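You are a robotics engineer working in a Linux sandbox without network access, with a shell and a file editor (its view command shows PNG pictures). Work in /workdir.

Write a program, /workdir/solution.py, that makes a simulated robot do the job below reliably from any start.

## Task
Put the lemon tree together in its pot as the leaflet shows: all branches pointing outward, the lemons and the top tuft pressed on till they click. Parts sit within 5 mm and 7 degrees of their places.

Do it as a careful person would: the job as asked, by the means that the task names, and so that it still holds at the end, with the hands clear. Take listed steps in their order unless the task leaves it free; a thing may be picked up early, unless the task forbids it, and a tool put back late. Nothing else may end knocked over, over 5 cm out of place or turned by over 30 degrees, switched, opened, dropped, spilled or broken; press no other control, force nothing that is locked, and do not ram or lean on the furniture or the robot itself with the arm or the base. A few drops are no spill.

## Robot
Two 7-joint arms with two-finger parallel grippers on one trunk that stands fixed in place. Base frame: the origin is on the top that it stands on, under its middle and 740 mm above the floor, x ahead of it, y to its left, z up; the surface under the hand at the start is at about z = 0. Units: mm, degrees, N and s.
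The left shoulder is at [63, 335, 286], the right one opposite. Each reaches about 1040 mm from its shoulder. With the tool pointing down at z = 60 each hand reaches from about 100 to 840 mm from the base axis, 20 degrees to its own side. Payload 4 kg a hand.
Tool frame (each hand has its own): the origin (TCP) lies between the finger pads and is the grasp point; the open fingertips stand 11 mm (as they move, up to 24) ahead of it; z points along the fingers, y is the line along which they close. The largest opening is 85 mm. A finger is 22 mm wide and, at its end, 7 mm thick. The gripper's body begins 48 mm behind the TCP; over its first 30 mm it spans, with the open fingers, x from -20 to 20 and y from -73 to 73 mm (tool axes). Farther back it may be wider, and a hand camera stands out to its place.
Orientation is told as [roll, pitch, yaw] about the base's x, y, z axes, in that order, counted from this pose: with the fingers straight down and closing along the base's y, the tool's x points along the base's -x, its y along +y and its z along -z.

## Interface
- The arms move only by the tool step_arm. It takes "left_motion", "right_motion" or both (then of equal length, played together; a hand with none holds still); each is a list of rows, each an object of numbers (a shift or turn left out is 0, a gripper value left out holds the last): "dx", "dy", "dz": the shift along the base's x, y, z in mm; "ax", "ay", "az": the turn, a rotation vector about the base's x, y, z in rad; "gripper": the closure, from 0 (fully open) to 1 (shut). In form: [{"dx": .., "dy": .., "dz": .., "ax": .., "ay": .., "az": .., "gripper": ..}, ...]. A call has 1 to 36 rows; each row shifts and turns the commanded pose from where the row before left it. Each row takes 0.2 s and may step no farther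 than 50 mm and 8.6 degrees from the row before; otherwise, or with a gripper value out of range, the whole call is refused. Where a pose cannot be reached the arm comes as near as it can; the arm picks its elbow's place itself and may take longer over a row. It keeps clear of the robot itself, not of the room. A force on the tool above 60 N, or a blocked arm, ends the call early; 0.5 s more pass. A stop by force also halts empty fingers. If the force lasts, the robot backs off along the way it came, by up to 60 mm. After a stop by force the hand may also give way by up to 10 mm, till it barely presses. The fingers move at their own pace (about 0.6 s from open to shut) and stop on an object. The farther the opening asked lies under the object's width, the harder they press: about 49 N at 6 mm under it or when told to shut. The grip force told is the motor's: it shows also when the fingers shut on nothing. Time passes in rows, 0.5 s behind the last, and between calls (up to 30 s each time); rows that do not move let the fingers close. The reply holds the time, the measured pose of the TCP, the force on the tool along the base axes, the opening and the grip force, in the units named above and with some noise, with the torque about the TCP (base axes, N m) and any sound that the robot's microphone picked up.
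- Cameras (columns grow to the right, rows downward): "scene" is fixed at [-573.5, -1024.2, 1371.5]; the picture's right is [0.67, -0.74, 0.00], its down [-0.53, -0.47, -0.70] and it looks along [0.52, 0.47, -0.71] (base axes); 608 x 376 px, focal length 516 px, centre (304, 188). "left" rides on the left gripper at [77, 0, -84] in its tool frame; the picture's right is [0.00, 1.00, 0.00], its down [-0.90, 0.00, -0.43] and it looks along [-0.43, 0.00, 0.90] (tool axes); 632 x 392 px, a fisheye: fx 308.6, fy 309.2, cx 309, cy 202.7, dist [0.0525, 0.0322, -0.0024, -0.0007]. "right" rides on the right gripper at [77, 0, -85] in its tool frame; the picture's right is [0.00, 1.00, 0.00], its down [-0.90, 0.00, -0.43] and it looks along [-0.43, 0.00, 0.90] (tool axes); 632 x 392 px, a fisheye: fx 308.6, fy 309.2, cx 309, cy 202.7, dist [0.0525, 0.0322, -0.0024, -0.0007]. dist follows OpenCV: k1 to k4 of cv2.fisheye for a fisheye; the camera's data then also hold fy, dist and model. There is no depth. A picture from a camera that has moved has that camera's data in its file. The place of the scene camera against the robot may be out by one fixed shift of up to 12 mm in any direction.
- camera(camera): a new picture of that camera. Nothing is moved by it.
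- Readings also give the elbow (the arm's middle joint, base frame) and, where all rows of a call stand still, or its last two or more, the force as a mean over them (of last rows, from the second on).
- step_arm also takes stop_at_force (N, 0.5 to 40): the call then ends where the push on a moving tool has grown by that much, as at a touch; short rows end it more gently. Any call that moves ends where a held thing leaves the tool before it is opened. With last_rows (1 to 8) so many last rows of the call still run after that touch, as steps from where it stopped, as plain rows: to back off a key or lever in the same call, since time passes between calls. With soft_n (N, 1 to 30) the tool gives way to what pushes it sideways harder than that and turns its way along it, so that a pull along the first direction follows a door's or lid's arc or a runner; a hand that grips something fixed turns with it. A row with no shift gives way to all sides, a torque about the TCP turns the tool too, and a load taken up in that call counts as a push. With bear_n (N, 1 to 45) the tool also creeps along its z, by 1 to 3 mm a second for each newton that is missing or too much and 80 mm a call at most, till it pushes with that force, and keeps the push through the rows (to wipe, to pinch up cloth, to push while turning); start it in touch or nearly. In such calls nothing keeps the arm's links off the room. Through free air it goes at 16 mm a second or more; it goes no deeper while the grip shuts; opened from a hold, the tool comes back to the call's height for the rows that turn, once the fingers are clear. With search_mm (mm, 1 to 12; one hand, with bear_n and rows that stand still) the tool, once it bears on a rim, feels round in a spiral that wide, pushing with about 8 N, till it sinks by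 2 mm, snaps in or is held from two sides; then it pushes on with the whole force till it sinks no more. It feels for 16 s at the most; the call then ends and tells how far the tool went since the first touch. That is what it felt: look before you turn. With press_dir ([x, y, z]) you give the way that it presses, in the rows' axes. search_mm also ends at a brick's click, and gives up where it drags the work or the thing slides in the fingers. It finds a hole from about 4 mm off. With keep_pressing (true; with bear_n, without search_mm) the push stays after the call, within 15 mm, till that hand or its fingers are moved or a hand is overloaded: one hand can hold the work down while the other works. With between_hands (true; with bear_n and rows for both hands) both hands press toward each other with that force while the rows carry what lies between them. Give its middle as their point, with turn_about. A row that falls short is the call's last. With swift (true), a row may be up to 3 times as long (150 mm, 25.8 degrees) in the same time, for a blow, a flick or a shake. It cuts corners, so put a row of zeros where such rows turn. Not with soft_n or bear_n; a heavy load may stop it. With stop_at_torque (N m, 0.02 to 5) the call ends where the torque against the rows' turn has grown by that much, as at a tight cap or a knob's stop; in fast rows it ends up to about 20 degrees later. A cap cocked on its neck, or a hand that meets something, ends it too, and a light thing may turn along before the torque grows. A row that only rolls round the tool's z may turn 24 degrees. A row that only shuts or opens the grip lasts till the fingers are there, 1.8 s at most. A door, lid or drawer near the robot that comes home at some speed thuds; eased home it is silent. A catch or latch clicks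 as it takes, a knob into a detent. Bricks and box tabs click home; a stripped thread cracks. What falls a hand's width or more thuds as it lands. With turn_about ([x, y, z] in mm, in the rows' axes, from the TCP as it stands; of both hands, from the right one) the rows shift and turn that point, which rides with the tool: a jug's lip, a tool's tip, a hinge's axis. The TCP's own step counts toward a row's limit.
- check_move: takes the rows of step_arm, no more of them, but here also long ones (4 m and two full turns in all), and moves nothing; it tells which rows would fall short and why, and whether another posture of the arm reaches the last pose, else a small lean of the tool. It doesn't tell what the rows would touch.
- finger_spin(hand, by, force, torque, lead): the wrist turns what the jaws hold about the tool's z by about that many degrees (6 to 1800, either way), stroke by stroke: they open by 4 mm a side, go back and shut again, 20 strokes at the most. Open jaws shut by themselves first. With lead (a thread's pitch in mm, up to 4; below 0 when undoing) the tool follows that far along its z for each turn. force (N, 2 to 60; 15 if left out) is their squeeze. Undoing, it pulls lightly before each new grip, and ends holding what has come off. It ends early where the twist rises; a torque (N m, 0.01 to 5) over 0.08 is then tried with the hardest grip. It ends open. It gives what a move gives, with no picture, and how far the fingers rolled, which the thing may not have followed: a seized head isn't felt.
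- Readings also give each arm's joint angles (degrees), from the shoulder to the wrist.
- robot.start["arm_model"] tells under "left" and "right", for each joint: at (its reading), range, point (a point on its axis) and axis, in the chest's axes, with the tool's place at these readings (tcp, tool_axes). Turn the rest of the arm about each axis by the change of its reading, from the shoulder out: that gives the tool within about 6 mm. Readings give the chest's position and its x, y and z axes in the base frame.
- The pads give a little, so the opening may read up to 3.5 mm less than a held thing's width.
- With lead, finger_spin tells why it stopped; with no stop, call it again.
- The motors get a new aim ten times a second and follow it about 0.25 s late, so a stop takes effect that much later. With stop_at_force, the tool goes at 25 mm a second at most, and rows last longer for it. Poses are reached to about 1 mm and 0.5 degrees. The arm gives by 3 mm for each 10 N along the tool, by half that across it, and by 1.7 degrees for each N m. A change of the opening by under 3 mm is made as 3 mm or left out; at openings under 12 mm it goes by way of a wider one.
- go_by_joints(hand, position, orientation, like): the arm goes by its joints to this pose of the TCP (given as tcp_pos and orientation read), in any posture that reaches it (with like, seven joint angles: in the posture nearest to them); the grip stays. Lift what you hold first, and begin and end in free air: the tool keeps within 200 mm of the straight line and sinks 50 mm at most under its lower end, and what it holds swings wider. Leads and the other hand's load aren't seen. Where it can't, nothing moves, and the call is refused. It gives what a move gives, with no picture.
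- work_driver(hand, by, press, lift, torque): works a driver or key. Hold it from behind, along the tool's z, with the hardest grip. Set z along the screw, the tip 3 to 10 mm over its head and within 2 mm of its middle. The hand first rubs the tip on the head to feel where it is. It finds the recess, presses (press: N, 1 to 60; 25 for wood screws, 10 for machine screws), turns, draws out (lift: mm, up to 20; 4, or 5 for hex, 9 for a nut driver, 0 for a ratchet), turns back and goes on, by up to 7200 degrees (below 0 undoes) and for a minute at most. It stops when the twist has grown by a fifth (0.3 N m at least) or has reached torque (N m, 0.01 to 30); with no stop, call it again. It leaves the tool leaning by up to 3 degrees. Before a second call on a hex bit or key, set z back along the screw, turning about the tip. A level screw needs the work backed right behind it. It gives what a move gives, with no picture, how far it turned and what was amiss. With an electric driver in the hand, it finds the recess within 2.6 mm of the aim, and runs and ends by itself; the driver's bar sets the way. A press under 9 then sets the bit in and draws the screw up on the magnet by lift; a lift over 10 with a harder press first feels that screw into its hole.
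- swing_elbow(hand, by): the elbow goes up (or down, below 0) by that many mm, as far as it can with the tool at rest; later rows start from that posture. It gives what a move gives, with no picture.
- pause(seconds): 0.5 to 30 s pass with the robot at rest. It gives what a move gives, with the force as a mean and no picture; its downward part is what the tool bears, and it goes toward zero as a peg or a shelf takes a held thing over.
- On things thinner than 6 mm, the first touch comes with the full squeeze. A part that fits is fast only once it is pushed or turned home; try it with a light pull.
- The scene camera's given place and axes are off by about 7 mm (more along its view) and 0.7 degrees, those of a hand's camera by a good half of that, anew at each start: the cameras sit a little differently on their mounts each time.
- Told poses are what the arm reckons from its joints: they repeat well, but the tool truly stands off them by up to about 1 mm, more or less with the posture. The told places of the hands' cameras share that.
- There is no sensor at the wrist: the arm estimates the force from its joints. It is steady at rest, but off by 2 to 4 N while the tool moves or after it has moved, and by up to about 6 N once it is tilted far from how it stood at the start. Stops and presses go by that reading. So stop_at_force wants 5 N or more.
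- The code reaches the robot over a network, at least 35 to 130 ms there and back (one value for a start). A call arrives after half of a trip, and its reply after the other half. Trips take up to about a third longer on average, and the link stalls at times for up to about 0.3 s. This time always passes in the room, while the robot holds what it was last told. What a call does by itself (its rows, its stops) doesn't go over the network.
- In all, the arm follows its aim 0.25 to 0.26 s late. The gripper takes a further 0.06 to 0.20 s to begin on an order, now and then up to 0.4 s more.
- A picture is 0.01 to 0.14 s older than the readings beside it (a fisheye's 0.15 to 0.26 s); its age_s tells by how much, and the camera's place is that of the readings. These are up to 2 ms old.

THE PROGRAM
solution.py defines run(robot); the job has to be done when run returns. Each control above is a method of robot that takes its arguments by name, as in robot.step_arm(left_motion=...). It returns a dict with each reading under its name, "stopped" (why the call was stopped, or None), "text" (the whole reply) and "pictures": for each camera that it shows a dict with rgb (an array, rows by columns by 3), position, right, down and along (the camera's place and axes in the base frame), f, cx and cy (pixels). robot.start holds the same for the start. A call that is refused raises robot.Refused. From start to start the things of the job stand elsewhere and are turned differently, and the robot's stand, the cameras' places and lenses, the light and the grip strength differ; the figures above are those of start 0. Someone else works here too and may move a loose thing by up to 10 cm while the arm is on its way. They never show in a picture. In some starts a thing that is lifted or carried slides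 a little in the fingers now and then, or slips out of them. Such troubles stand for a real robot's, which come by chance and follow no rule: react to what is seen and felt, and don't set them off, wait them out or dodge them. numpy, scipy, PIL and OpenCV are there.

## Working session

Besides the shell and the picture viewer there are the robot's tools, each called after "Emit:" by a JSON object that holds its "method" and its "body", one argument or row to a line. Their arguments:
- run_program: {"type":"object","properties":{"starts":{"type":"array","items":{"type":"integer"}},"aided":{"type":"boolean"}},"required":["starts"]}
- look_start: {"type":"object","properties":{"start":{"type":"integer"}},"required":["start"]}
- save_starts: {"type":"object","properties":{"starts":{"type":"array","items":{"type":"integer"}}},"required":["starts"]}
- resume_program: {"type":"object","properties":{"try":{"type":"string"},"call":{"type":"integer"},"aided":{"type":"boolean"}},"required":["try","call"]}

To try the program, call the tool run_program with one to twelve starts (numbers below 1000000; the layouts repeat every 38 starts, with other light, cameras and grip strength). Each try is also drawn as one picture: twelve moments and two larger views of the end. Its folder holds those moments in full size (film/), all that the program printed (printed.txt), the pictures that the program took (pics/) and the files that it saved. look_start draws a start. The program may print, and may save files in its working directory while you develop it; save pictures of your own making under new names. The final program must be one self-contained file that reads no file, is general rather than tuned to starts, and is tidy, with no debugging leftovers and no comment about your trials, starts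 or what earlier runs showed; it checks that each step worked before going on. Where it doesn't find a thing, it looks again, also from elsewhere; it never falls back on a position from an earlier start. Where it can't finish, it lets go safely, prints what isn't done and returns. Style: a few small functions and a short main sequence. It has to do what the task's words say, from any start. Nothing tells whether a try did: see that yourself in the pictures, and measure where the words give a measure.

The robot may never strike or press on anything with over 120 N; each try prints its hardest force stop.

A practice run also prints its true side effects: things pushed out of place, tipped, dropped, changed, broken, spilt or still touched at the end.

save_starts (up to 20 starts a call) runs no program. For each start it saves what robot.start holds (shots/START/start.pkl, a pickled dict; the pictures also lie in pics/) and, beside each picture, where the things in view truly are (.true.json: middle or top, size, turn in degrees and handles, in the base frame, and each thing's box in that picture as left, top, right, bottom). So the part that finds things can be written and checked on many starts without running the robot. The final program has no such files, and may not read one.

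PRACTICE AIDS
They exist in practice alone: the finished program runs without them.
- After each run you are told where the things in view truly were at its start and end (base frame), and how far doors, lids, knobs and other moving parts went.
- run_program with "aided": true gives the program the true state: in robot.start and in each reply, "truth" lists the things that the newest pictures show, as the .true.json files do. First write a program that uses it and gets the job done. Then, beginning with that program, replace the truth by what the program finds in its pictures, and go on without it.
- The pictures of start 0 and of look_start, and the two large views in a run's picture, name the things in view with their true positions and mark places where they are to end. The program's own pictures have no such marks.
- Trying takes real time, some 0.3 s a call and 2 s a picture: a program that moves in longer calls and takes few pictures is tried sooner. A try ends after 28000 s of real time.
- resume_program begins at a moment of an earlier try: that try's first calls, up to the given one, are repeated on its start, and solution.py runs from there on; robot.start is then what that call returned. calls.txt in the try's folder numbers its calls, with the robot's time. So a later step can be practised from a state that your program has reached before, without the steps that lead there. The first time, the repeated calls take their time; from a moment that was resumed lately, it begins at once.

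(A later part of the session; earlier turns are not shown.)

```bash
cd /workdir && cat src/s20_view.py src/s25_fit.py src/s30_parts.py
```

```text
from s10_kin import *


# ---------------------------------------------------------------- pictures

class Shot:
    """A hand camera's picture, with the tools' poses and the robot's body at that time."""

    def __init__(self, picture, hand, tools, body, mounts):
        self.hand, self.tools, self.body, self.mounts = hand, tools, body, mounts
        self.rgb = np.asarray(picture["rgb"], np.float32)
        self.size = np.array(self.rgb.shape[1::-1])
        self.told = frame_from(picture["along"], picture["down"], picture["position"])
        self.focal = np.array([picture["f"], picture.get("fy", picture["f"])])
        self.centre = np.array([picture["cx"], picture["cy"]])
        self.dist = np.r_[np.asarray(picture["dist"])[::-1], 1]
        self.maps = None

    @property
    def camera(self):
        return self.told @ self.mounts[self.hand]

    def project(self, points, camera=None):
        """Pixels and distances of points in the base frame."""
        camera = self.camera if camera is None else camera
        local = (points - camera[:3, 3]) @ camera[:3, :3]
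        radius = np.maximum(np.hypot(local[..., 0], local[..., 1]), 1e-6)
        angle = np.minimum(np.arctan2(radius, local[..., 2]), 1.5)
        scale = angle * np.polyval(self.dist, angle ** 2) / radius
        return local[..., :2] * scale[..., None] * self.focal + self.centre, np.hypot(radius, local[..., 2])

    def inside(self, pixels, border=0):
        return ((pixels >= border) & (pixels <= self.size - 1 - border)).all(-1)

    def rays(self, step):
        """The lines of sight, in base axes, of every so many pixels."""
        flat = (np.stack(np.meshgrid(*(np.arange(0, n, step) for n in self.size)), -1) - self.centre) / self.focal
        angles = np.linspace(0, 1.4, 200)
        angle = np.interp(np.linalg.norm(flat, axis=-1), angles * np.polyval(self.dist, angles ** 2), angles)[..., None]
        return np.concatenate([unit(flat) * np.sin(angle), np.cos(angle)], -1) @ self.camera[:3, :3].T

    def ground(self, step):
        """Where those lines meet the table's plane."""
        rays, eye = self.rays(step), self.camera[:3, 3]
        return eye + rays * eye[2] / np.maximum(-rays[..., 2:], 1e-3)

    def robot_depth(self):
        """How far away the robot's own body is in each cell of the picture."""
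        rays, centres = self.rays(CELL).astype(np.float32), self.body[:, :3] - self.camera[:3, 3]
        depth, dist = np.full(rays.shape[:2], 1e4, np.float32), np.linalg.norm(centres, axis=1)
        ahead = (centres @ self.camera[:3, 2] + self.body[:, 3] > 0.3 * dist) & (dist > self.body[:, 3] + 12)
        for centre, far, radius in zip(centres[ahead], dist[ahead], self.body[ahead, 3]):
            hit = rays @ centre.astype(np.float32) > np.sqrt(far ** 2 - (radius + 1) ** 2)
            depth[hit] = np.minimum(depth[hit], far - radius - 8)
        return depth


CELL = 3


def sample(image, pixels):
    """An image's values at an (n, m, 2) array of pixels."""
    return cv2.remap(image, pixels.astype(np.float32), None, cv2.INTER_LINEAR, borderMode=cv2.BORDER_REPLICATE)
from s20_view import *
from s15_shape import *


# ---------------------------------------------------------------- fitting shapes to pictures

def cells_of(shot, pixels):
    cells = np.clip((pixels / CELL + 0.5).astype(int), 0, (shot.size - 1) // CELL)
    return cells[..., 1], cells[..., 0]


def depth_map(shot, things, camera=None):
    """How far away the robot or the nearest of these things is in each cell of the picture."""
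    depth = np.full_like(shot.robot_depth, 1e4)
    for thing in things:
        pixels, dist = shot.project(apply(thing.placed(shot.tools), thing.shape.points), camera)
        keep = shot.inside(pixels)
        np.minimum.at(depth, cells_of(shot, pixels[keep]), dist[keep].astype(np.float32))
    return np.minimum(cv2.morphologyEx(depth, cv2.MORPH_OPEN, np.ones((3, 3))), shot.robot_depth)


def visible(shot, pixels, dist, depth, slack):
    return shot.inside(pixels, 5) & (dist < depth[cells_of(shot, pixels)] + slack)


def outline(shot, shape, frame, camera, depth):
    """The shape's edges that this picture should show: places, outward normals, lengths in pixels, colours."""
    sight = shape.edges[:, 0] - apply(inv(frame), camera[:3, 3])
    facing = np.einsum("nfk,nk->nf", shape.edges[:, 3:], unit(sight))
    keep = (facing[:, 0] * facing[:, 1] < 0) & ((shape.edge_colours != DARK) | (facing[:, 0] < -0.3))
    edges, colours = shape.edges[keep], shape.edge_colours[keep]
    across = np.cross(unit(sight[keep]), edges[:, 1])
    normals = unit(across * np.sign((across * edges[:, 2]).sum(1))[:, None]) @ frame[:3, :3].T
    places = apply(frame, edges[:, 0])
    pixels, dist = shot.project(places, camera)
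    seen = visible(shot, pixels, dist, depth, 12)
    if seen.any():
        # An edge in front of the shape's own colour does not show.
        zoom = shot.focal[0] / np.median(dist)
        behind = cKDTree(np.c_[shot.project(apply(frame, shape.points), camera)[0], 99 * shape.colours], balanced_tree=False)
        beside = shot.project(places + normals * (shape.grain + 1.5 / zoom), camera)[0]
        seen &= behind.query(np.c_[beside, 99 * colours], distance_upper_bound=0.7 * shape.grain * zoom)[0] > 99
    return places[seen], normals[seen], (np.linalg.norm(across, axis=1) * shot.focal[0] / dist)[seen], colours[seen]


def find_edges(shot, camera, places, normals, colours, reach):
    """How many pixels outward from each place its edge really lies, and how clear that edge is."""
    pixels, dist = shot.project(places, camera)
    step = (shot.project(places + normals * dist[:, None] / shot.focal[0], camera)[0] - pixels)[:, None]
    offsets = np.arange(-reach - 3, reach + 4.0)
    profile = np.zeros((len(places), len(offsets)), np.float32)
    for colour in np.unique(colours):
        rows = colours == colour
        profile[rows] = sample(shot.maps[colour], pixels[rows, None] + offsets[:, None] * step[rows])
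    drop = ndimage.correlate1d(profile, np.array([1, 2, 1, 0, -1, -2, -1]) / 4, axis=1)[:, 3:-3]
    best = np.argmax(np.minimum(drop, 0.7 + 0.1 * drop) * (1 - 0.5 * (offsets[3:-3] / reach) ** 2), 1)
    found, clear = offsets[3:-3][best], np.clip(2.5 * drop[np.arange(len(best)), best] - 0.5, 0, 1)
    for _ in range(2):
        rgb = sample(shot.rgb, pixels[:, None] + (found[:, None] + np.arange(-2.5, 2.6, 0.5))[..., None] * step)
        outer = rgb[:, -2:].mean(1)
        contrast = rgb[:, :2].mean(1) - outer
        share = np.einsum("nsk,nk->ns", rgb[:, 2:-2] - outer[:, None], contrast) / ((contrast ** 2).sum(1)[:, None] + 1)
        found = found + np.clip(0.5 * share.sum(1) - 1.75, -1, 1)
    return found, clear * np.clip(np.linalg.norm(contrast, axis=1) / 25, 0, 1)


def nudged(frame, change, pivot=(0, 0, 0)):
    """The frame after a shift and a small turn about the pivot."""
    return shift(change[:3] + pivot) @ pose(spin(change[3:])) @ shift(-np.asarray(pivot)) @ frame


def levers(frame, places, normals, pivot=(0, 0, 0)):
    """How far each place moves along its normal with shifts and turns in this frame's axes."""
    normals = normals @ frame[:3, :3]
    return np.c_[normals, np.cross(apply(inv(frame), places) - pivot, normals)]


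def edge_terms(shot, camera, thing, pivot, depth, reach):
    """A thing's edge offsets in one picture, their weights, and their levers for the thing and for the camera."""
    places, normals, lengths, colours = outline(shot, thing.shape, thing.placed(shot.tools), camera, depth)
    if len(places) < 6:
        return None
    offsets, clear = find_edges(shot, camera, places, normals, colours, reach)
    normals = normals * shot.focal[0] / np.linalg.norm(places - camera[:3, 3], axis=1)[:, None]
    home = shot.tools[thing.hand] if thing.hand else np.eye(4)
    return offsets, clear * np.minimum(lengths, 4) / 4, levers(home, places, normals, pivot), -levers(camera, places, normals)


def robust_step(terms, state, slack, scale):
    """The change of the state that best explains the edge offsets, with little heed to stray ones."""
    step = np.zeros(len(state))
    for _ in range(5):
        normal, pull = np.diag(slack ** -2), -state * slack ** -2
        for columns, offsets, weights, jac in terms:
            weighted = jac.T * weights / (1 + ((offsets - jac @ step[columns]) / scale) ** 2)
            normal[np.ix_(columns, columns)] += weighted @ jac
            pull[columns] += weighted @ offsets
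        step = np.linalg.solve(normal, pull)
    return step


def play(mm, degrees):
    """How far a pose may be off, along and about its three axes."""
    return np.r_[np.broadcast_to(mm, 3), np.radians(np.broadcast_to(degrees, 3))] + 1e-6


def fit(shots, free, things, reach=6, shake=None, mount=play(0, 0)):
    """Moves the free things (each with its play) till their outlines lie on the pictures' edges.

    Each picture's camera may be off by its shake, and with a play for the mount the cameras are calibrated too.
    """
    starts = [(thing.frame, thing.middle()) for thing in free]
    slack = np.concatenate([*free.values(), *(shake or [play(0.4, 0.06)] * len(shots)), mount, mount])
    state, block = np.zeros((len(slack) // 6, 6)), np.arange(len(slack)).reshape(-1, 6)
    behind = [depth_map(shot, [thing for thing in things if thing not in free]) for shot in shots]
    for span in np.maximum(2, np.round(reach * 0.62 ** np.arange(3 + int(np.log2(reach)))).astype(int)):
        terms = []
        for k, shot in enumerate(shots):
            own, mounted = len(free) + k, HANDS.index(shot.hand) - 2
            camera = shot.camera @ nudged(np.eye(4), state[own] + state[mounted])
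            depth = np.minimum(behind[k], depth_map(shot, free, camera))
            for i, thing in enumerate(free):
                found = edge_terms(shot, camera, thing, starts[i][1] + state[i, :3], depth, span)
                if found:
                    terms.append((block[[i, own, mounted]].ravel(), *found[:2], np.hstack([*found[2:], found[3]])))
        state += robust_step(terms, state.ravel(), slack, 0.25 * span).reshape(-1, 6)
        for thing, change, (frame, pivot) in zip(free, state, starts):
            thing.frame = nudged(frame, change, pivot)
    for hand, change in zip(HANDS, state[-2:]):
        shots[0].mounts[hand] = shots[0].mounts[hand] @ nudged(np.eye(4), change)


def agreement(shots, thing, things):
    """The share of a thing's outline in these pictures that has an edge of its colour, and that outline's length."""
    met = total = 0
    for shot in shots:
        depth = depth_map(shot, {thing, *things})
        places, normals, lengths, colours = outline(shot, thing.shape, thing.placed(shot.tools), shot.camera, depth)
        if len(places):
            offsets, clear = find_edges(shot, shot.camera, places, normals, colours, 3)
            near = abs(offsets) < 1.2 + 0.8 * shot.focal[0] / np.linalg.norm(places - shot.camera[:3, 3], axis=1)
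            met, total = met + (lengths * near * (clear > 0.2)).sum(), total + lengths.sum()
    return met / max(total, 1), total
from s25_fit import *


# ---------------------------------------------------------------- the kit, as measured (mm)

def quarter_turns(frame, start=0):
    return turn(Z, start + 90 * np.arange(4)) @ frame


def with_sockets(shape, sockets, width):
    for socket in sockets:
        shape.mark(apply(socket, square(width)))
    return shape


def with_leaves(shape, base, rows):
    """Leaves from one base: rows of tip, width, arch, roll and cup; those off the middle come in pairs."""
    for (x, y, z), width, arch, roll, cup in rows:
        for side in (1, -1) if y else (1,):
            shape.leaf(base, (x, side * y, z), width, arch, side * roll, cup)
    return shape


def peg_shape():
    return Shape().skin([square(6.2), square(7.8) + 1.6 * Z, square(7.8) + 27.3 * Z], BARK)


def pot_shape():
    shape = Shape(2.5).lathe([(0, 56), (62, 64), (63, 67), (78, 67), (78, 61), (72, 61)], PLAIN)
    shape.add_surface(np.array([ring(r, 48) + 74 * Z for r in (17, 60)]), MOSS)
    return with_sockets(shape.mark(ring(15.8) + POT_SOCKET[:3, 3], False), [POT_SOCKET], 14)


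def thick_shape():
    shape = Shape().tenon(14, 33.5, 1.5)
    shape.lathe([(0, 11.8), (9, 10.4), (43, 9.5), (49.6, 12.7), (55.8, 23.75), (77, 23.75)], BARK)
    return with_sockets(with_sockets(shape, [THIN_SOCKET], 10.55), BRANCH_SOCKETS, 8.55)


def thin_shape():
    shape = Shape().tenon(10, 22, 1.4).lathe([(0, 7.75), (28.4, 7.5), (37.7, 12.9), (44.3, 20.8), (65.1, 20.8)], BARK)
    shape.lathe([(65.1, 6.1), (95.1, 6.1)], BARK).lathe([(95.1, 3), (107.7, 3), (109.2, 1.5)], BARK)
    return with_sockets(shape, SPRIG_SOCKETS, 8.6)


def branch_shape():
    shape = peg_shape().stem([(0, 27.7, 5.5), (5, 31.8, 5.6), (12, 34.9, 5.6), (30, 33.7, 5.6), (66, 33.9, 5.6)])
    shape.lathe([(33, 4.2), (43.6, 8.9)], LEAF, (69.3, 0, 0), 16).lathe([(43.6, 2.8), (56.4, 2.8)], LEAF, (69.3, 0, 0), 12)
    return with_leaves(shape, (69.8, 0, 32.4), [((125.2, 0, 26.2), 25.5, 6.9, 0, 0.2),
                                                ((105, 35.9, 20.3), 25.7, 6.6, 8, 0.2),
                                                ((73, 39.8, 10.2), 25.3, 6.5, 13, 0.16)])


def sprig_shape():
    shape = peg_shape().stem([(0, 27.9, 5.05), (6, 35.8, 5.05), (14, 41.1, 5.05), (28, 46.8, 5.05), (45.8, 52.1, 5.05)])
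    shape.lathe([(58, 3), (65, 7)], PLAIN, (48, 0, 0), 8)
    return with_leaves(shape, (45.9, 0, 52.3), [((97.3, 0, 53.6), 23.6, 6.4, 0, 0.2),
                                                ((81.3, 28.1, 69.7), 23.6, 6.5, 7.7, 0.13),
                                                ((79.4, 23.8, 28.4), 23.7, 7.6, 8.5, 0.02)])


def lemon_shape():
    return Shape().lathe([(0, 4.5), (2, 9.8), (6, 14.9), (12, 18.9), (20, 21.3), (28, 22.3), (36, 21.8), (44, 19.1),
                          (50, 15.4), (54, 10.7), (58, 5.6), (61, 3.8), (62, 1)], PEEL)


def tuft_shape():
    shape = Shape().lathe([(0.5, 7.2), (2.5, 7.9), (28, 7.9), (33.8, 5.7)], BARK)
    for angle in (0, 120, 240):
        shape.leaf((0, 0, 32.3), apply(turn(Z, angle), (23.9, 0, 74)), 21, 4.6, 0, 0.16)
        shape.leaf((0, 0, 31.7), apply(turn(Z, angle + 60), (12.2, 0, 83.7)), 21.6, 4.9, 0, 0.24)
    return shape


POT_SOCKET = shift([0, 0, 74.5])
THIN_SOCKET = shift([0, 0, 77])
BRANCH_SOCKETS = quarter_turns(shift([15.9, 0, 77]))
SPRIG_SOCKETS = quarter_turns(shift([13.6, 0, 65.1]), 45)
LEMON_SEAT = shift([69.3, 0, 43.6])
TUFT_SEAT = shift([0, 0, 95.1])

SHAPES = {"pot": pot_shape(), "thick trunk": thick_shape(), "thin trunk": thin_shape(), "branch": branch_shape(),
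          "sprig": sprig_shape(), "lemon": lemon_shape(), "tuft": tuft_shape(),
          "rack": Shape(3).box((-160, -75, 0), (160, 75, 30), WOOD),
          "leaflet": Shape(6).skin([[(578, y, 0), (728, y, 262), (783, y, 0)] for y in (-213, 213)], PLAIN),
          "unseen": Shape(12).skin([[(-80, y, 0), (-80, y, 140), (658, y, 140), (728, y, 262), (783, y, 0)]
                                    for y in (-900, 900)], PLAIN)}
```

```bash
cd /workdir && cat src/s35_body.py src/s40_cell.py
```

```text
from s30_parts import *


# ---------------------------------------------------------------- the robot's body, as balls (x, y, z, radius)

CAMERA = frame_from([-0.431, 0, 0.902], [-0.902, 0, -0.431], [77, 0, -84.5])


def chain_of_balls(a, b, radius, count, offsets=((0, 0, 0),)):
    centres = (np.linspace(a, b, count)[:, None] + np.array(offsets)).reshape(-1, 3)
    return np.c_[centres, np.full(len(centres), radius)]


def knuckle_angle(width):
    return np.arccos((width / 2 - 4.9) / 57.15)


def finger_tip(width):
    """How far the fingertips stand ahead of the TCP at this opening."""
    return 57.15 * np.sin(knuckle_angle(width)) - 32


def finger_balls(width):
    tip, side, crank = finger_tip(width), width / 2, knuckle_angle(width) - np.radians(56)
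    pivot = np.array([0, side + 7.8, tip - 45.3])
    elbow, lever = pivot + (0, 18, -5.5), (0, 30.6 + 31.8 * np.cos(crank), 31.8 * np.sin(crank) - 83.4)
    finger = np.concatenate([
        chain_of_balls((0, side + 3.5, tip - 3.2), (0, side + 3.5, tip - 34), 3.6, 7, np.outer([-7.7, -2.6, 2.6, 7.7], X)),
        chain_of_balls((0, side + 7.5, tip - 11), (0, side + 7.5, tip - 38), 5.5, 5, np.outer([-4, 4], X)),
        chain_of_balls(pivot, elbow, 7.5, 3, np.outer([-7, 7], X)),
        chain_of_balls(elbow, lever, 8, 6, np.outer([-7, 7], X)),
        chain_of_balls(pivot, (0, 12.7, -77.4), 7, 7, np.outer([-13, 0, 13], X))])
    return np.r_[finger, finger * [1, -1, 1, 1]]


PALM = np.concatenate([
    chain_of_balls((0, -11, -64), (0, 11, -64), 16, 2), chain_of_balls((0, -42, -84), (0, 42, -84), 15, 5),
    np.c_[ring(26, 8) - 112 * Z, np.full(8, 14)], chain_of_balls((0, 0, -135), (0, 0, -195), 41, 3),
    chain_of_balls((-42, 0, -94), (-42, 0, -108), 21, 2), chain_of_balls((58, -28, -152), (58, 28, -152), 21, 3),
    chain_of_balls((45, 0, -118), (62, 0, -110), 9, 2), [[81, 0, -97, 21]]])
POLE = np.concatenate([chain_of_balls((-70, 0, 60), (0, 0, 50), 48, 3), chain_of_balls((15, 0, 110), (65, 0, 120), 35, 3),
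                       chain_of_balls((0, 0, 140), (-184, 0, 741), 30, 18), chain_of_balls((-184, 0, 760), (-110, 0, 850), 60, 3)])


def hand_balls(width):
    return np.r_[finger_balls(width), PALM]


def carry(frame, balls):
    centres = apply(frame, balls[:, :3])
    return np.concatenate([centres, np.broadcast_to(balls[:, 3:], centres.shape[:-1] + (1,))], -1)


def link_balls(arm, q):
    """Balls along the upper arm (6), the forearm (6) and the wrist (2)."""
    points, _, tool = arm.chain(q)
    shoulder, elbow, wrist = (points[..., i, None, :] for i in (1, 3, 5))
    centres = np.concatenate([shoulder + np.r_[0.2, np.linspace(0.42, 1, 5)][:, None] * (elbow - shoulder),
                              elbow + np.linspace(0.17, 1, 6)[:, None] * (wrist - elbow),
                              apply(tool, np.outer([-270, -230], Z))], -2)
    radii = np.broadcast_to(np.repeat([62.0, 54, 47], [6, 6, 2])[:, None], centres.shape[:-1] + (1,))
    return np.concatenate([centres, radii], -1), tool


def column_balls(arm):
    return chain_of_balls(arm.shoulder * [1, 1, 0.03], arm.shoulder, 53, 9)


def robot_balls(arms, states):
    """The whole robot, given each hand's joint angles and opening."""
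    balls = [POLE]
    for hand, (q, width) in states.items():
        links, tool = link_balls(arms[hand], q)
        balls += [column_balls(arms[hand]), links, carry(tool, hand_balls(width))]
    return np.concatenate(balls)


def ball_gap(a, b):
    """The least gap between each set of balls in a and the balls b."""
    dist = (a[..., :3] ** 2).sum(-1)[..., None] - 2 * a[..., :3] @ np.swapaxes(b[..., :3], -1, -2)
    dist = np.sqrt(np.maximum(dist + (b[..., :3] ** 2).sum(-1)[..., None, :], 0))
    return ((dist - b[..., None, :, 3]).min(-1) - a[..., 3]).min(-1)


class Space:
    """What a moving arm has to keep clear of: the table, the walls, things and the rest of the robot."""

    def __init__(self, points, balls, corner):
        self.tree, self.balls, self.corner = cKDTree(np.r_[points, [[0, 0, -1e4]]]), balls, corner

    def gap(self, balls, limit=40):
        """The least gap around each set of balls, up to the limit."""
        centres, radii = balls[..., :3], balls[..., 3]
        free = np.minimum(centres[..., 2], (self.corner - centres[..., :2]).min(-1))
        for group, bound in ((radii <= 16, 16), (radii > 16, 62)):
            free[group] = np.minimum(free[group], self.tree.query(centres[group], distance_upper_bound=bound + limit)[0])
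        return np.minimum((free - radii).min(-1), np.minimum(ball_gap(balls, self.balls) - ROBOT_ROOM, limit))

    def link_gap(self, arm, q, limit=40):
        return self.gap(link_balls(arm, q)[0][..., 1:, :], limit)

    def arm_gap(self, arm, q, load, limit=40):
        """The least gap around an arm in these postures, with these balls riding on its tool."""
        links, tool = link_balls(arm, q)
        riding = carry(tool, load)
        around = self.gap(np.concatenate([links[..., 1:, :], riding], -2), limit)
        return np.minimum(around, ball_gap(riding, links[..., :6, :]))


ROBOT_ROOM = 12


# ---------------------------------------------------------------- choosing postures and ways

SWIVELS = np.arange(-75, 76, 15)


def posture_costs(arm, tools, q_now=None):
    """The postures that about reach these tool poses, and what each costs (inf if it is of no use)."""
    q = arm.postures(tools, SWIVELS)
    degrees = np.degrees(np.nan_to_num(q))
    room = np.minimum(arm.margin(q), np.minimum(abs(degrees[..., 5]), degrees[..., 3] - 10))
    cost = (np.tile(SWIVELS, 4) / 45) ** 2 + (np.maximum(0, 25 - room) / 8) ** 2 + 2.0 * (degrees[..., 1] < -25)
    if q_now is not None:
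        cost = cost + abs(degrees - np.degrees(q_now)).max(-1) / 50
    return q, np.where(room > 8, cost, np.inf)


def clear_posture(arm, space, tools, q_now=None):
    """Postures along a short row of tool poses that keep the links clear, and their cost; or None."""
    q, cost = (v[0] for v in posture_costs(arm, tools[:1], q_now))
    order = np.argsort(cost)[:min(10, np.isfinite(cost).sum())]
    if not len(order):
        return None
    rows, good = [q[order]], np.ones(len(order), bool)
    for tool in tools:
        row, miss = arm.polish(rows[-1], tool, 4)
        good &= (miss < 0.5) & (arm.margin(row) > 5) & (abs(row[:, 5]) > 0.1) & (row[:, 3] > 0.25)
        good &= space.link_gap(arm, row, 20) > 12
        rows.append(row)
    return (np.array(rows[1:])[:, np.argmax(good)], cost[order][np.argmax(good)]) if good.any() else None


def sweep(a, b, step=0.035):
    return np.linspace(a, b, int(abs(b - a).max() / step) + 2)


def route(arm, space, load, start, end, rng):
    """Postures from start to end with clear, straight ways between them; None if none is found."""
    ends = np.array([start, end])
    end_gaps = space.arm_gap(arm, ends, load)

    def blocked(a, b):
        way = sweep(a, b)
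        need = np.minimum(18, (end_gaps - 2 + 50 * abs(way[:, None] - ends).max(-1)).min(-1))
        return any((space.arm_gap(arm, way[k::4], load, 20) < need[k::4]).any() for k in (2, 0, 1, 3) if k < len(way))

    if not blocked(start, end):
        return [start, end]
    share = np.clip(rng.uniform(-0.3, 1.3, (500, 1)), 0, 1)
    nodes = start + share * (end - start) + rng.normal(size=(500, 7)) * rng.uniform(0.08, 0.7, (500, 1))
    nodes = nodes[arm.margin(nodes) > 10]
    nodes = np.r_[ends, nodes[space.arm_gap(arm, nodes, load) > 30][:150]]
    cost = abs(nodes[:, None] - nodes).max(-1) + 0.3 * np.linalg.norm(nodes[:, None] - nodes, axis=-1) + 0.3
    passed = {}
    for _ in range(400):
        before = csgraph.dijkstra(cost, indices=1, return_predecessors=True)[1]
        path = [0]
        while path[-1] > 1 or len(path) == 1:
            path.append(before[path[-1]])
        if path[-1] < 0:
            break
        for a, b in zip(path, path[1:]):
            if (a, b) not in passed:
                passed[a, b] = not blocked(nodes[a], nodes[b])
            if not passed[a, b]:
                cost[a, b] = cost[b, a] = np.inf
                break
        else:
            return list(nodes[path])
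    return None


def legs(arm, a, b):
    """The way from a to b, cut into pieces on which the tool keeps near its straight line."""
    places = arm.chain(np.linspace(a, b, 15))[2][:, :3, 3]
    bow = np.linalg.norm(places - np.linspace(places[0], places[-1], 15), axis=1).max()
    if bow < 130 and places[:, 2].min() > places[[0, -1], 2].min() - 25:
        return [b]
    return legs(arm, a, (a + b) / 2) + legs(arm, (a + b) / 2, b)
from s35_body import *


# ---------------------------------------------------------------- the robot and what it knows

class Thing:
    """A part or fixture. Its frame is in the base frame or, while it is held, in that hand's tool frame."""

    def __init__(self, kind, frame, pinned=False):
        self.kind, self.frame, self.shape = kind, frame, SHAPES[kind]
        self.hand, self.pinned, self.seated, self.lost = None, pinned, False, False

    def placed(self, tools):
        return tools[self.hand] @ self.frame if self.hand else self.frame

    def middle(self):
        return apply(self.frame, self.shape.points.mean(0))


def other(hand):
    return HANDS[hand == "left"]


class Cell:
    """The robot's readings, the things around it, and its moves."""

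    def __init__(self, robot):
        self.robot, self.reading, self.rng = robot, robot.start, np.random.default_rng(1)
        self.arms = {hand: Arm(robot.start["arm_model"][hand], robot.start["chest position"]) for hand in HANDS}
        self.mounts, self.whites = {hand: np.eye(4) for hand in HANDS}, {}
        self.things = [Thing("unseen", np.eye(4))]
        self.corner = np.array([795, 690.0])

    def call(self, control, **arguments):
        try:
            self.reading = getattr(self.robot, control)(**arguments)
        except self.robot.Refused as refusal:
            raise Setback(f"{control} was refused: {refusal}") from None
        for hand in HANDS:
            if self.held(hand) and self.width(hand) < 3:
                part = self.let_go(hand)
                part.lost = True
                raise Setback(f"the {part.kind} slipped out")
        return self.reading["stopped"]

    def let_go(self, hand):
        part = self.held(hand)
        part.frame, part.hand = part.placed(self.tools()), None
        return part

    def tool(self, hand):
        rot = Rotation.from_euler("xyz", self.reading[hand + "_orientation"], degrees=True).as_matrix()
        return pose(rot @ DOWN, self.reading[hand + "_tcp_pos"])

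    def tools(self):
        return {hand: self.tool(hand) for hand in HANDS}

    def joints(self, hand):
        return np.radians(self.reading[hand + "_joint angles"])

    def width(self, hand):
        return float(np.clip(self.reading[hand + "_grip_width"], 0, 85))

    def all(self, kind):
        return [thing for thing in self.things if thing.kind == kind]

    def held(self, hand):
        return next((thing for thing in self.things if thing.hand == hand), None)

    def load(self, hand):
        """The balls that ride on a tool: its hand and what that holds."""
        thing = self.held(hand)
        return np.concatenate([hand_balls(self.width(hand))] + ([carry(thing.frame, thing.shape.balls)] if thing else []))

    def body(self, hand, q=None):
        links, tool = link_balls(self.arms[hand], self.joints(hand) if q is None else q)
        return np.r_[links, carry(tool, self.load(hand))]

    def space(self, hand, without=(), alone=False):
        """What this hand's arm has to keep clear of; alone leaves the other arm out."""
        points = [apply(thing.frame, thing.shape.points) for thing in self.things if not thing.hand and thing not in without]
        balls = [POLE] + [column_balls(arm) for arm in self.arms.values()] + ([] if alone else [self.body(other(hand))])
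        return Space(np.concatenate(points), np.concatenate(balls), self.corner)

    def snap(self, hand):
        self.call("pause", seconds=0.5)
        picture = self.robot.camera(camera=hand)["pictures"][hand]
        return Shot(picture, hand, self.tools(), robot_balls(self.arms, {h: (self.joints(h), self.width(h)) for h in HANDS}), self.mounts)

    def rows(self, hand, rows, **options):
        return self.call("step_arm", **{hand + "_motion": rows}, **options)

    def glide(self, hand, target, pace=30.0, **options):
        """Moves the tool straight to the target, at this many mm a row; tells why it stopped, if it did."""
        step, twist = gap(self.tool(hand), target)
        count = int(np.clip(np.ceil(max(np.linalg.norm(step) / pace, np.degrees(np.linalg.norm(twist)) / 6)), 1, 36))
        row = dict(zip(("dx", "dy", "dz", "ax", "ay", "az"), (np.r_[step, twist] / count).tolist()))
        return self.rows(hand, [row] * count, **options)

    def grip(self, hand, width):
        self.rows(hand, [{"gripper": float(np.clip(1 - width / 85, 0, 1))}])

    def travel(self, hand, goal):
        """Takes the arm to this posture on a clear way, parking the other arm if that blocks it."""
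        arm, load = self.arms[hand], self.load(hand)
        way = None
        if ball_gap(self.body(hand, goal), self.body(other(hand))) > ROBOT_ROOM + 10:
            way = route(arm, self.space(hand), load, self.joints(hand), goal, self.rng)
        if way is None:
            self.park(other(hand))
            way = route(arm, self.space(hand), load, self.joints(hand), goal, self.rng)
        self.follow(hand, way)

    def follow(self, hand, way):
        if way is None:
            raise Setback(f"no clear way for the {hand} arm")
        arm = self.arms[hand]
        for q in itertools.chain.from_iterable(legs(arm, a, b) for a, b in zip(way, way[1:])):
            tool = arm.chain(q)[2]
            angles = Rotation.from_matrix(tool[:3, :3] @ DOWN).as_euler("xyz", degrees=True)
            stop = self.call("go_by_joints", hand=hand, position=tool[:3, 3].tolist(), orientation=angles.tolist(),
                             like=np.degrees(q).tolist())
            if stop or apart(self.tool(hand), tool)[0] > 10:
                raise Setback(f"the {hand} arm did not arrive: {stop}")

    def park(self, hand):
        """Draws the arm back, high over its own side of the table."""
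        arm, side = self.arms[hand], 1 if hand == "left" else -1
        tools = shift([260, side * 400, 430]) @ turn(Z, np.arange(0, 360, 30)) @ pose(DOWN)
        q, cost = posture_costs(arm, tools, self.joints(hand))
        space, load = self.space(hand), self.load(hand)
        for i, k in zip(*np.unravel_index(np.argsort(cost, None)[:30], cost.shape)):
            if np.isfinite(cost[i, k]) and space.arm_gap(arm, q[i, k], load) > 15:
                return self.follow(hand, route(arm, space, load, self.joints(hand), q[i, k], self.rng))
        raise Setback(f"no room to park the {hand} arm")
```

```bash
cd /workdir && cut -c1-220 src/s45_colour.py && cat src/s55_find.py
```

```text
from s40_cell import *


# ---------------------------------------------------------------- colours

# Log odds, as quadratic forms in a pixel's hue and brightness beside the table's.
COLOUR_MODEL = [[0.3, 7.2, -1.3, -3.5, 3.2, -3.4, 1.1, 1.0, -3.0, -2.3],      # bark
                [1.1, -5.3, -0.5, -2.3, 2.4, -1.1, 0.8, 2.4, 0.5, -0.2],      # leaf
                [-0.9, -2.3, 1.5, 4.0, 1.1, -0.2, -1.0, 2.3, 0.6, -0.2],      # peel
                [0.0, 4.2, 4.6, 2.5, -9.9, 8.4, 4.1, -0.6, -0.8, 0.7],        # rack wood
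                [-4.4, -2.3, 7.2, -2.6, -6.6, -5.8, -2.3, -0.2, -2.4, -3.1],  # moss
                [6.4, -2.4, -2.6, 1.6, -5.2, 1.1, -0.4, 2.6, 1.4, 2.9],       # white, grey and black
                [-1.7, 7.8, -4.8, 0.1, 9.3, -2.1, -4.5, -6.6, 3.3, 0.8],      # red floor boards
                [-0.8, -7.0, -4.1, 0.3, 5.7, 3.1, 2.2, -1.0, 0.3, 1.3]]       # teal paint


def table_white(shots):
    """The colour of the grey table in these pictures."""
    pixels = []
    for shot in shots:
        ground = shot.ground(CELL)
        middle = (abs(ground[..., :2] - (280, 20)) < (280, 400)).all(-1) & (shot.robot_depth > 5e3)
        pixels.append(shot.rgb[::CELL, ::CELL][middle])
    pixels = np.concatenate(pixels)
    tint = np.ptp(np.log(pixels + 4), axis=1)
    pixels = pixels[tint < np.median(tint) + 0.03]
    return np.median(pixels[pixels.sum(1) > np.median(pixels.sum(1))], 0)


def paint(shot, white):
    """Gives a picture a map for each colour, of how likely each pixel shows it, and a map of darkness."""
    red, green, blue = np.log(cv2.GaussianBlur(shot.rgb, (0, 0), 0.7) / np.float32(white) + 0.04).transpose(2, 0, 1)
    light = (red + green + blue) / 3
    terms = itertools.combinations_with_replacement([light * 0 + 1, 4 * (red - green), 4 * np.minimum(green - blue, 1.5), light], 2)
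    odds = np.tensordot(np.float32(COLOUR_MODEL), np.array([a * b for a, b in terms]), 1)
    odds = np.exp(odds - odds.max(0))
    shot.maps = np.r_[odds[:DARK] / odds.sum(0), -1.2 * light[None]]
    shot.cell_maps = np.array([cv2.blur(layer, (CELL, CELL))[::CELL, ::CELL] for layer in shot.maps])
from s45_colour import *


# ---------------------------------------------------------------- finding things

GRID = 5
KIT = {"thick trunk": 1, "branch": 4, "lemon": 4, "thin trunk": 1, "tuft": 1, "sprig": 4}


def views_of(shots, depths, points, layers):
    """Sums over the pictures of the layers' values at these points, and how many pictures show each."""
    sums = counts = 0
    for shot, depth in zip(shots, depths):
        pixels, dist = shot.project(points, shot.camera.astype(np.float32))
        seen = visible(shot, pixels, dist, depth, 0)
        sums, counts = sums + layers(shot)[(..., *cells_of(shot, pixels))] * seen, counts + seen
    return sums, counts


def find_leaflet(shots):
    """The leaflet, by its nine drawings; it always leans on the far wall."""
    middles = np.arange(-100.0, 700, 4)
    y, rise, aside, above = np.meshgrid((-135, 0, 135), (52, 140, 228), (0, -42, 42), (-10, 0, 10), indexing="ij")
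    points = np.stack([578 + (rise + above) / 2, y + aside, (rise + above) * 0.866], -1) + middles.reshape(-1, 1, 1, 1, 1, 1) * Y
    sums, counts = views_of(shots, [shot.robot_depth for shot in shots], points, lambda shot: shot.cell_maps[DARK])
    dark = sums.sum(-1) / np.maximum(counts.sum(-1), 1)
    paper = dark[..., 1:].max(-1)
    contrast = (np.clip(dark[..., 0] - paper, -0.1, 0.3) - np.clip(paper - 0.1, 0, 0.2)) * counts.any(-1).all(-1)
    return Thing("leaflet", shift(middles[np.argmax(ndimage.uniform_filter1d(contrast.sum((1, 2)), 5))] * Y))


def table_of(things):
    """The lowest and the highest corner of the room over the table in which things may lie."""
    middle = next(thing for thing in things if thing.kind == "leaflet").frame[1, 3]
    return np.array([-70, middle - 935, 0]), np.array([775, middle + 345, 135])


def open_view(shot, things):
    """How far each cell of a picture sees: to 0 where it shows a known part or looks past the table."""
    low, high = table_of(things)
    ground = shot.ground(CELL)[..., :2]
    parts = [thing for thing in things if thing.kind in KIT]
    taken = depth_map(shot, parts) < shot.robot_depth
    taken |= (ground[..., 0] < low[0]) | (ground[..., 1] < low[1]) | (ground[..., 1] > high[1])
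    return np.where(taken, 0, depth_map(shot, [thing for thing in things if thing.kind not in KIT]))


class Evidence:
    """For the cells of a box, how far the pictures agree that each holds each colour."""

    def __init__(self, shots, depths, low, high):
        self.low = np.asarray(low, float)
        axes = [np.arange(a, b + 1, GRID, dtype=np.float32) for a, b in zip(low, high)]
        self.grid = np.zeros((DARK, *map(len, axes)), np.float32)
        for k, z in enumerate(axes[2]):
            cells = np.stack(np.broadcast_arrays(axes[0][:, None], axes[1], z), -1)
            sums, counts = views_of(shots, depths, cells, lambda shot: shot.cell_maps[:DARK])
            self.grid[..., k] = sums / (counts + 0.8)

    def peaks(self, colour, count):
        grid = ndimage.gaussian_filter(self.grid[colour], 0.7)
        cells = np.argwhere((grid > 0.25) & (grid >= 0.93 * ndimage.maximum_filter(grid, 3)))
        places = self.low + GRID * cells[np.argsort(-grid[tuple(cells.T)])]
        return places[np.sort(thin_out(places, 9))[:count]]

    def score(self, shape, frames):
        points, colours, weights = shape.probes
        places = apply(frames.astype(np.float32), points)
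        cells = np.clip(((places - self.low) / GRID + 0.5).astype(int), 0, np.array(self.grid.shape[1:]) - 1)
        sunk = np.maximum(0, -places[..., weights > 0, 2].min(-1))
        return self.grid[colours, cells[..., 0], cells[..., 1], cells[..., 2]] @ weights - 0.03 * sunk


def level(shots, things, z):
    low, high = table_of(things)
    return Evidence(shots, [open_view(shot, things) for shot in shots], (*low[:2], z), (*high[:2], z))


def find_racks(shots, things):
    """The two wooden racks, as the largest patches of wood at their height."""
    evidence, racks = level(shots, things, 30), []
    wood = (evidence.grid[[WOOD, PEEL], ..., 0].sum(0) > 0.45).astype(np.uint8)
    wood = cv2.morphologyEx(cv2.morphologyEx(wood, cv2.MORPH_OPEN, np.ones((5, 5))), cv2.MORPH_CLOSE, np.ones((7, 7)))
    patches = ndimage.label(wood)[0]
    for patch in np.argsort(-np.bincount(patches.ravel())[1:])[:2] + 1:
        centre, size, angle = cv2.minAreaRect(np.argwhere(patches == patch).astype(np.float32))
        racks.append(Thing("rack", shift(np.r_[evidence.low[:2] + GRID * np.array(centre), 0]) @ turn(Z, angle + 90 * (size[0] < size[1]))))
    fit(shots, dict.fromkeys(racks, play((10, 10, 0), (0, 0, 5))), things + racks, 10, mount=play((4, 4, 7), 0.4))
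    return racks


def find_pot(shots, things):
    """The pot, as the largest patch of green at the height of its moss; its turn is that of the square socket."""
    evidence = level(shots, things, 74)
    moss = ndimage.gaussian_filter(evidence.grid[MOSS, ..., 0], 7)
    place = np.r_[evidence.low[:2] + GRID * np.array(np.unravel_index(np.argmax(moss), moss.shape)), 0]
    return best_turn(shots, Thing("pot", shift(place)), things, range(0, 90, 18), play((8, 8, 0), (0, 0, 15)), 12)


def best_turn(shots, thing, things, turns, slack, reach):
    """Fits a thing from several turns about its own axis, and leaves it at the one that agrees best."""
    tried = []
    for frame in thing.frame @ turn(Z, np.array(turns)):
        thing.frame = frame
        fit(shots, {thing: slack}, things, reach)
        tried.append((agreement(shots, thing, things)[0], thing.frame))
    thing.frame = max(tried, key=lambda entry: entry[0])[1]
    return thing


def climb(evidence, shape, frames, pivot, scale, rng):
    """Shakes these poses, ever more gently, into better agreement with the evidence."""
    for size in 0.8 ** np.arange(9):
        changes = rng.normal(size=(len(frames), 24, 6)) * scale * size
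        changes[:, 0] = 0
        middles = apply(frames, pivot)[:, None]
        tries = pose(spin(changes[..., 3:]), middles + changes[..., :3]) @ shift(-middles) @ frames[:, None]
        frames = tries[np.arange(len(frames)), np.argmax(evidence.score(shape, tries), 1)]
    return frames


def distinct(kind, frames, pivot, mm, turned):
    """These poses without the ones that are close to an earlier one."""
    axes = [0, 2] if kind in ("branch", "sprig") else [] if kind == "lemon" else [2]
    keys = np.c_[apply(frames, pivot) / mm, frames[:, :3, axes].reshape(len(frames), -1) / turned]
    keep = np.ones(len(frames), bool)
    for i, key in enumerate(keys):
        if keep[i]:
            keep[i + 1:] &= abs(keys[i + 1:] - key).max(1) > 1
    return frames[keep]


def guesses(evidence, kind, pinned, rng):
    """Poses at which the evidence speaks for a part: standing on a rack's pin, or lying anyhow."""
    shape = SHAPES[kind]
    core = np.concatenate(shape.cores[min(shape.cores)])
    pivot = core[np.argmin(np.linalg.norm(core - core.mean(0), axis=1))]
    frames = [np.zeros((0, 4, 4))]
    for peak in evidence.peaks(min(shape.cores), 400):
        tries = (shift([*peak[:2], 30]) @ turn(Z, np.arange(0, 120, 15)) if pinned
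                 else pose(Rotation.random(1000, rng).as_matrix(), peak) @ shift(-pivot))
        scores = evidence.score(shape, tries)
        best = np.argsort(-scores)[:1 if pinned else 4]
        frames.append(tries[best[scores[best] > 0.12]])
    frames = np.concatenate(frames)
    if len(frames):
        frames = distinct(kind, frames[np.argsort(-evidence.score(shape, frames))], pivot, 12, 0.45)[:400]
        frames = climb(evidence, shape, frames, pivot, play((4, 4, 0), (0, 0, 9)) if pinned else play(4, 12), rng)
        scores = evidence.score(shape, frames)
        frames = distinct(kind, frames[np.argsort(-scores)], pivot, 14, 0.5)[:(scores > 0.2).sum()]
    return frames[:120]


def loose_play(thing):
    return play((5, 5, 0.2), (0.1, 0.1, 15)) if thing.pinned else play(5, 12)


class Offer:
    """A guess at a part, with the cells that it covers in each picture and how well they have its colours."""

    def __init__(self, part, shots, depths, fitted=False):
        self.part, self.fitted, self.prints = part, fitted, {}
        points = apply(part.frame, part.shape.points[::1 if fitted else 2])
        colours = part.shape.colours[::1 if fitted else 2]
        for shot, depth in zip(shots, depths):
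            if shot.inside(shot.project(points[::40])[0]).any():
                pixels, dist = shot.project(points)
                seen = visible(shot, pixels, dist, depth, 3) & (colours < DARK)
                cells = np.ravel_multi_index(cells_of(shot, pixels[seen]), depth.shape)
                likely = shot.cell_maps.reshape(-1, depth.size)[colours[seen], cells]
                order = np.argsort(-likely)
                cells, first = np.unique(cells[order], return_index=True)
                self.prints[shot] = cells, likely[order][first]

    def gain(self, free):
        return sum((likely - 0.4) @ free[shot][cells] for shot, (cells, likely) in self.prints.items())

    def area(self):
        return 1 + sum(len(cells) for cells, _ in self.prints.values())

    def promise(self, free):
        return self.gain(free) * (1.1 if self.part.pinned else 1) + (0 if self.fitted else 0.12 * self.area())


def find_parts(shots, things, kinds, rng, box=None):
    """Those of the wanted parts that the pictures show besides the known things; the best explanations come first."""
    depths = [open_view(shot, things) for shot in shots]
    evidence = Evidence(shots, depths, *(box or table_of(things)))
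    offers = [Offer(Thing(kind, frame, pinned), shots, depths) for kind in dict.fromkeys(kinds)
              for pinned in {False, kind in ("lemon", "tuft")} for frame in guesses(evidence, kind, pinned, rng)]
    free, found, kinds = {shot: np.ones(depths[0].size, bool) for shot in shots}, [], list(kinds)
    while offers:
        offer = max(offers, key=lambda entry: entry.promise(free))
        offers.remove(offer)
        if not offer.fitted:
            fit(list(offer.prints), {offer.part: loose_play(offer.part)}, things + found)
            offers.append(Offer(offer.part, shots, depths, True))
        elif offer.gain(free) > 0.1 * offer.area():
            offer.part.gain = offer.gain(free) / offer.area()
            found.append(offer.part)
            kinds.remove(offer.part.kind)
            for shot, (cells, _) in offer.prints.items():
                free[shot][cells] = False
        offers = [entry for entry in offers if entry.part.kind in kinds and entry.gain(free) > -0.03 * entry.area()]
    return found
```

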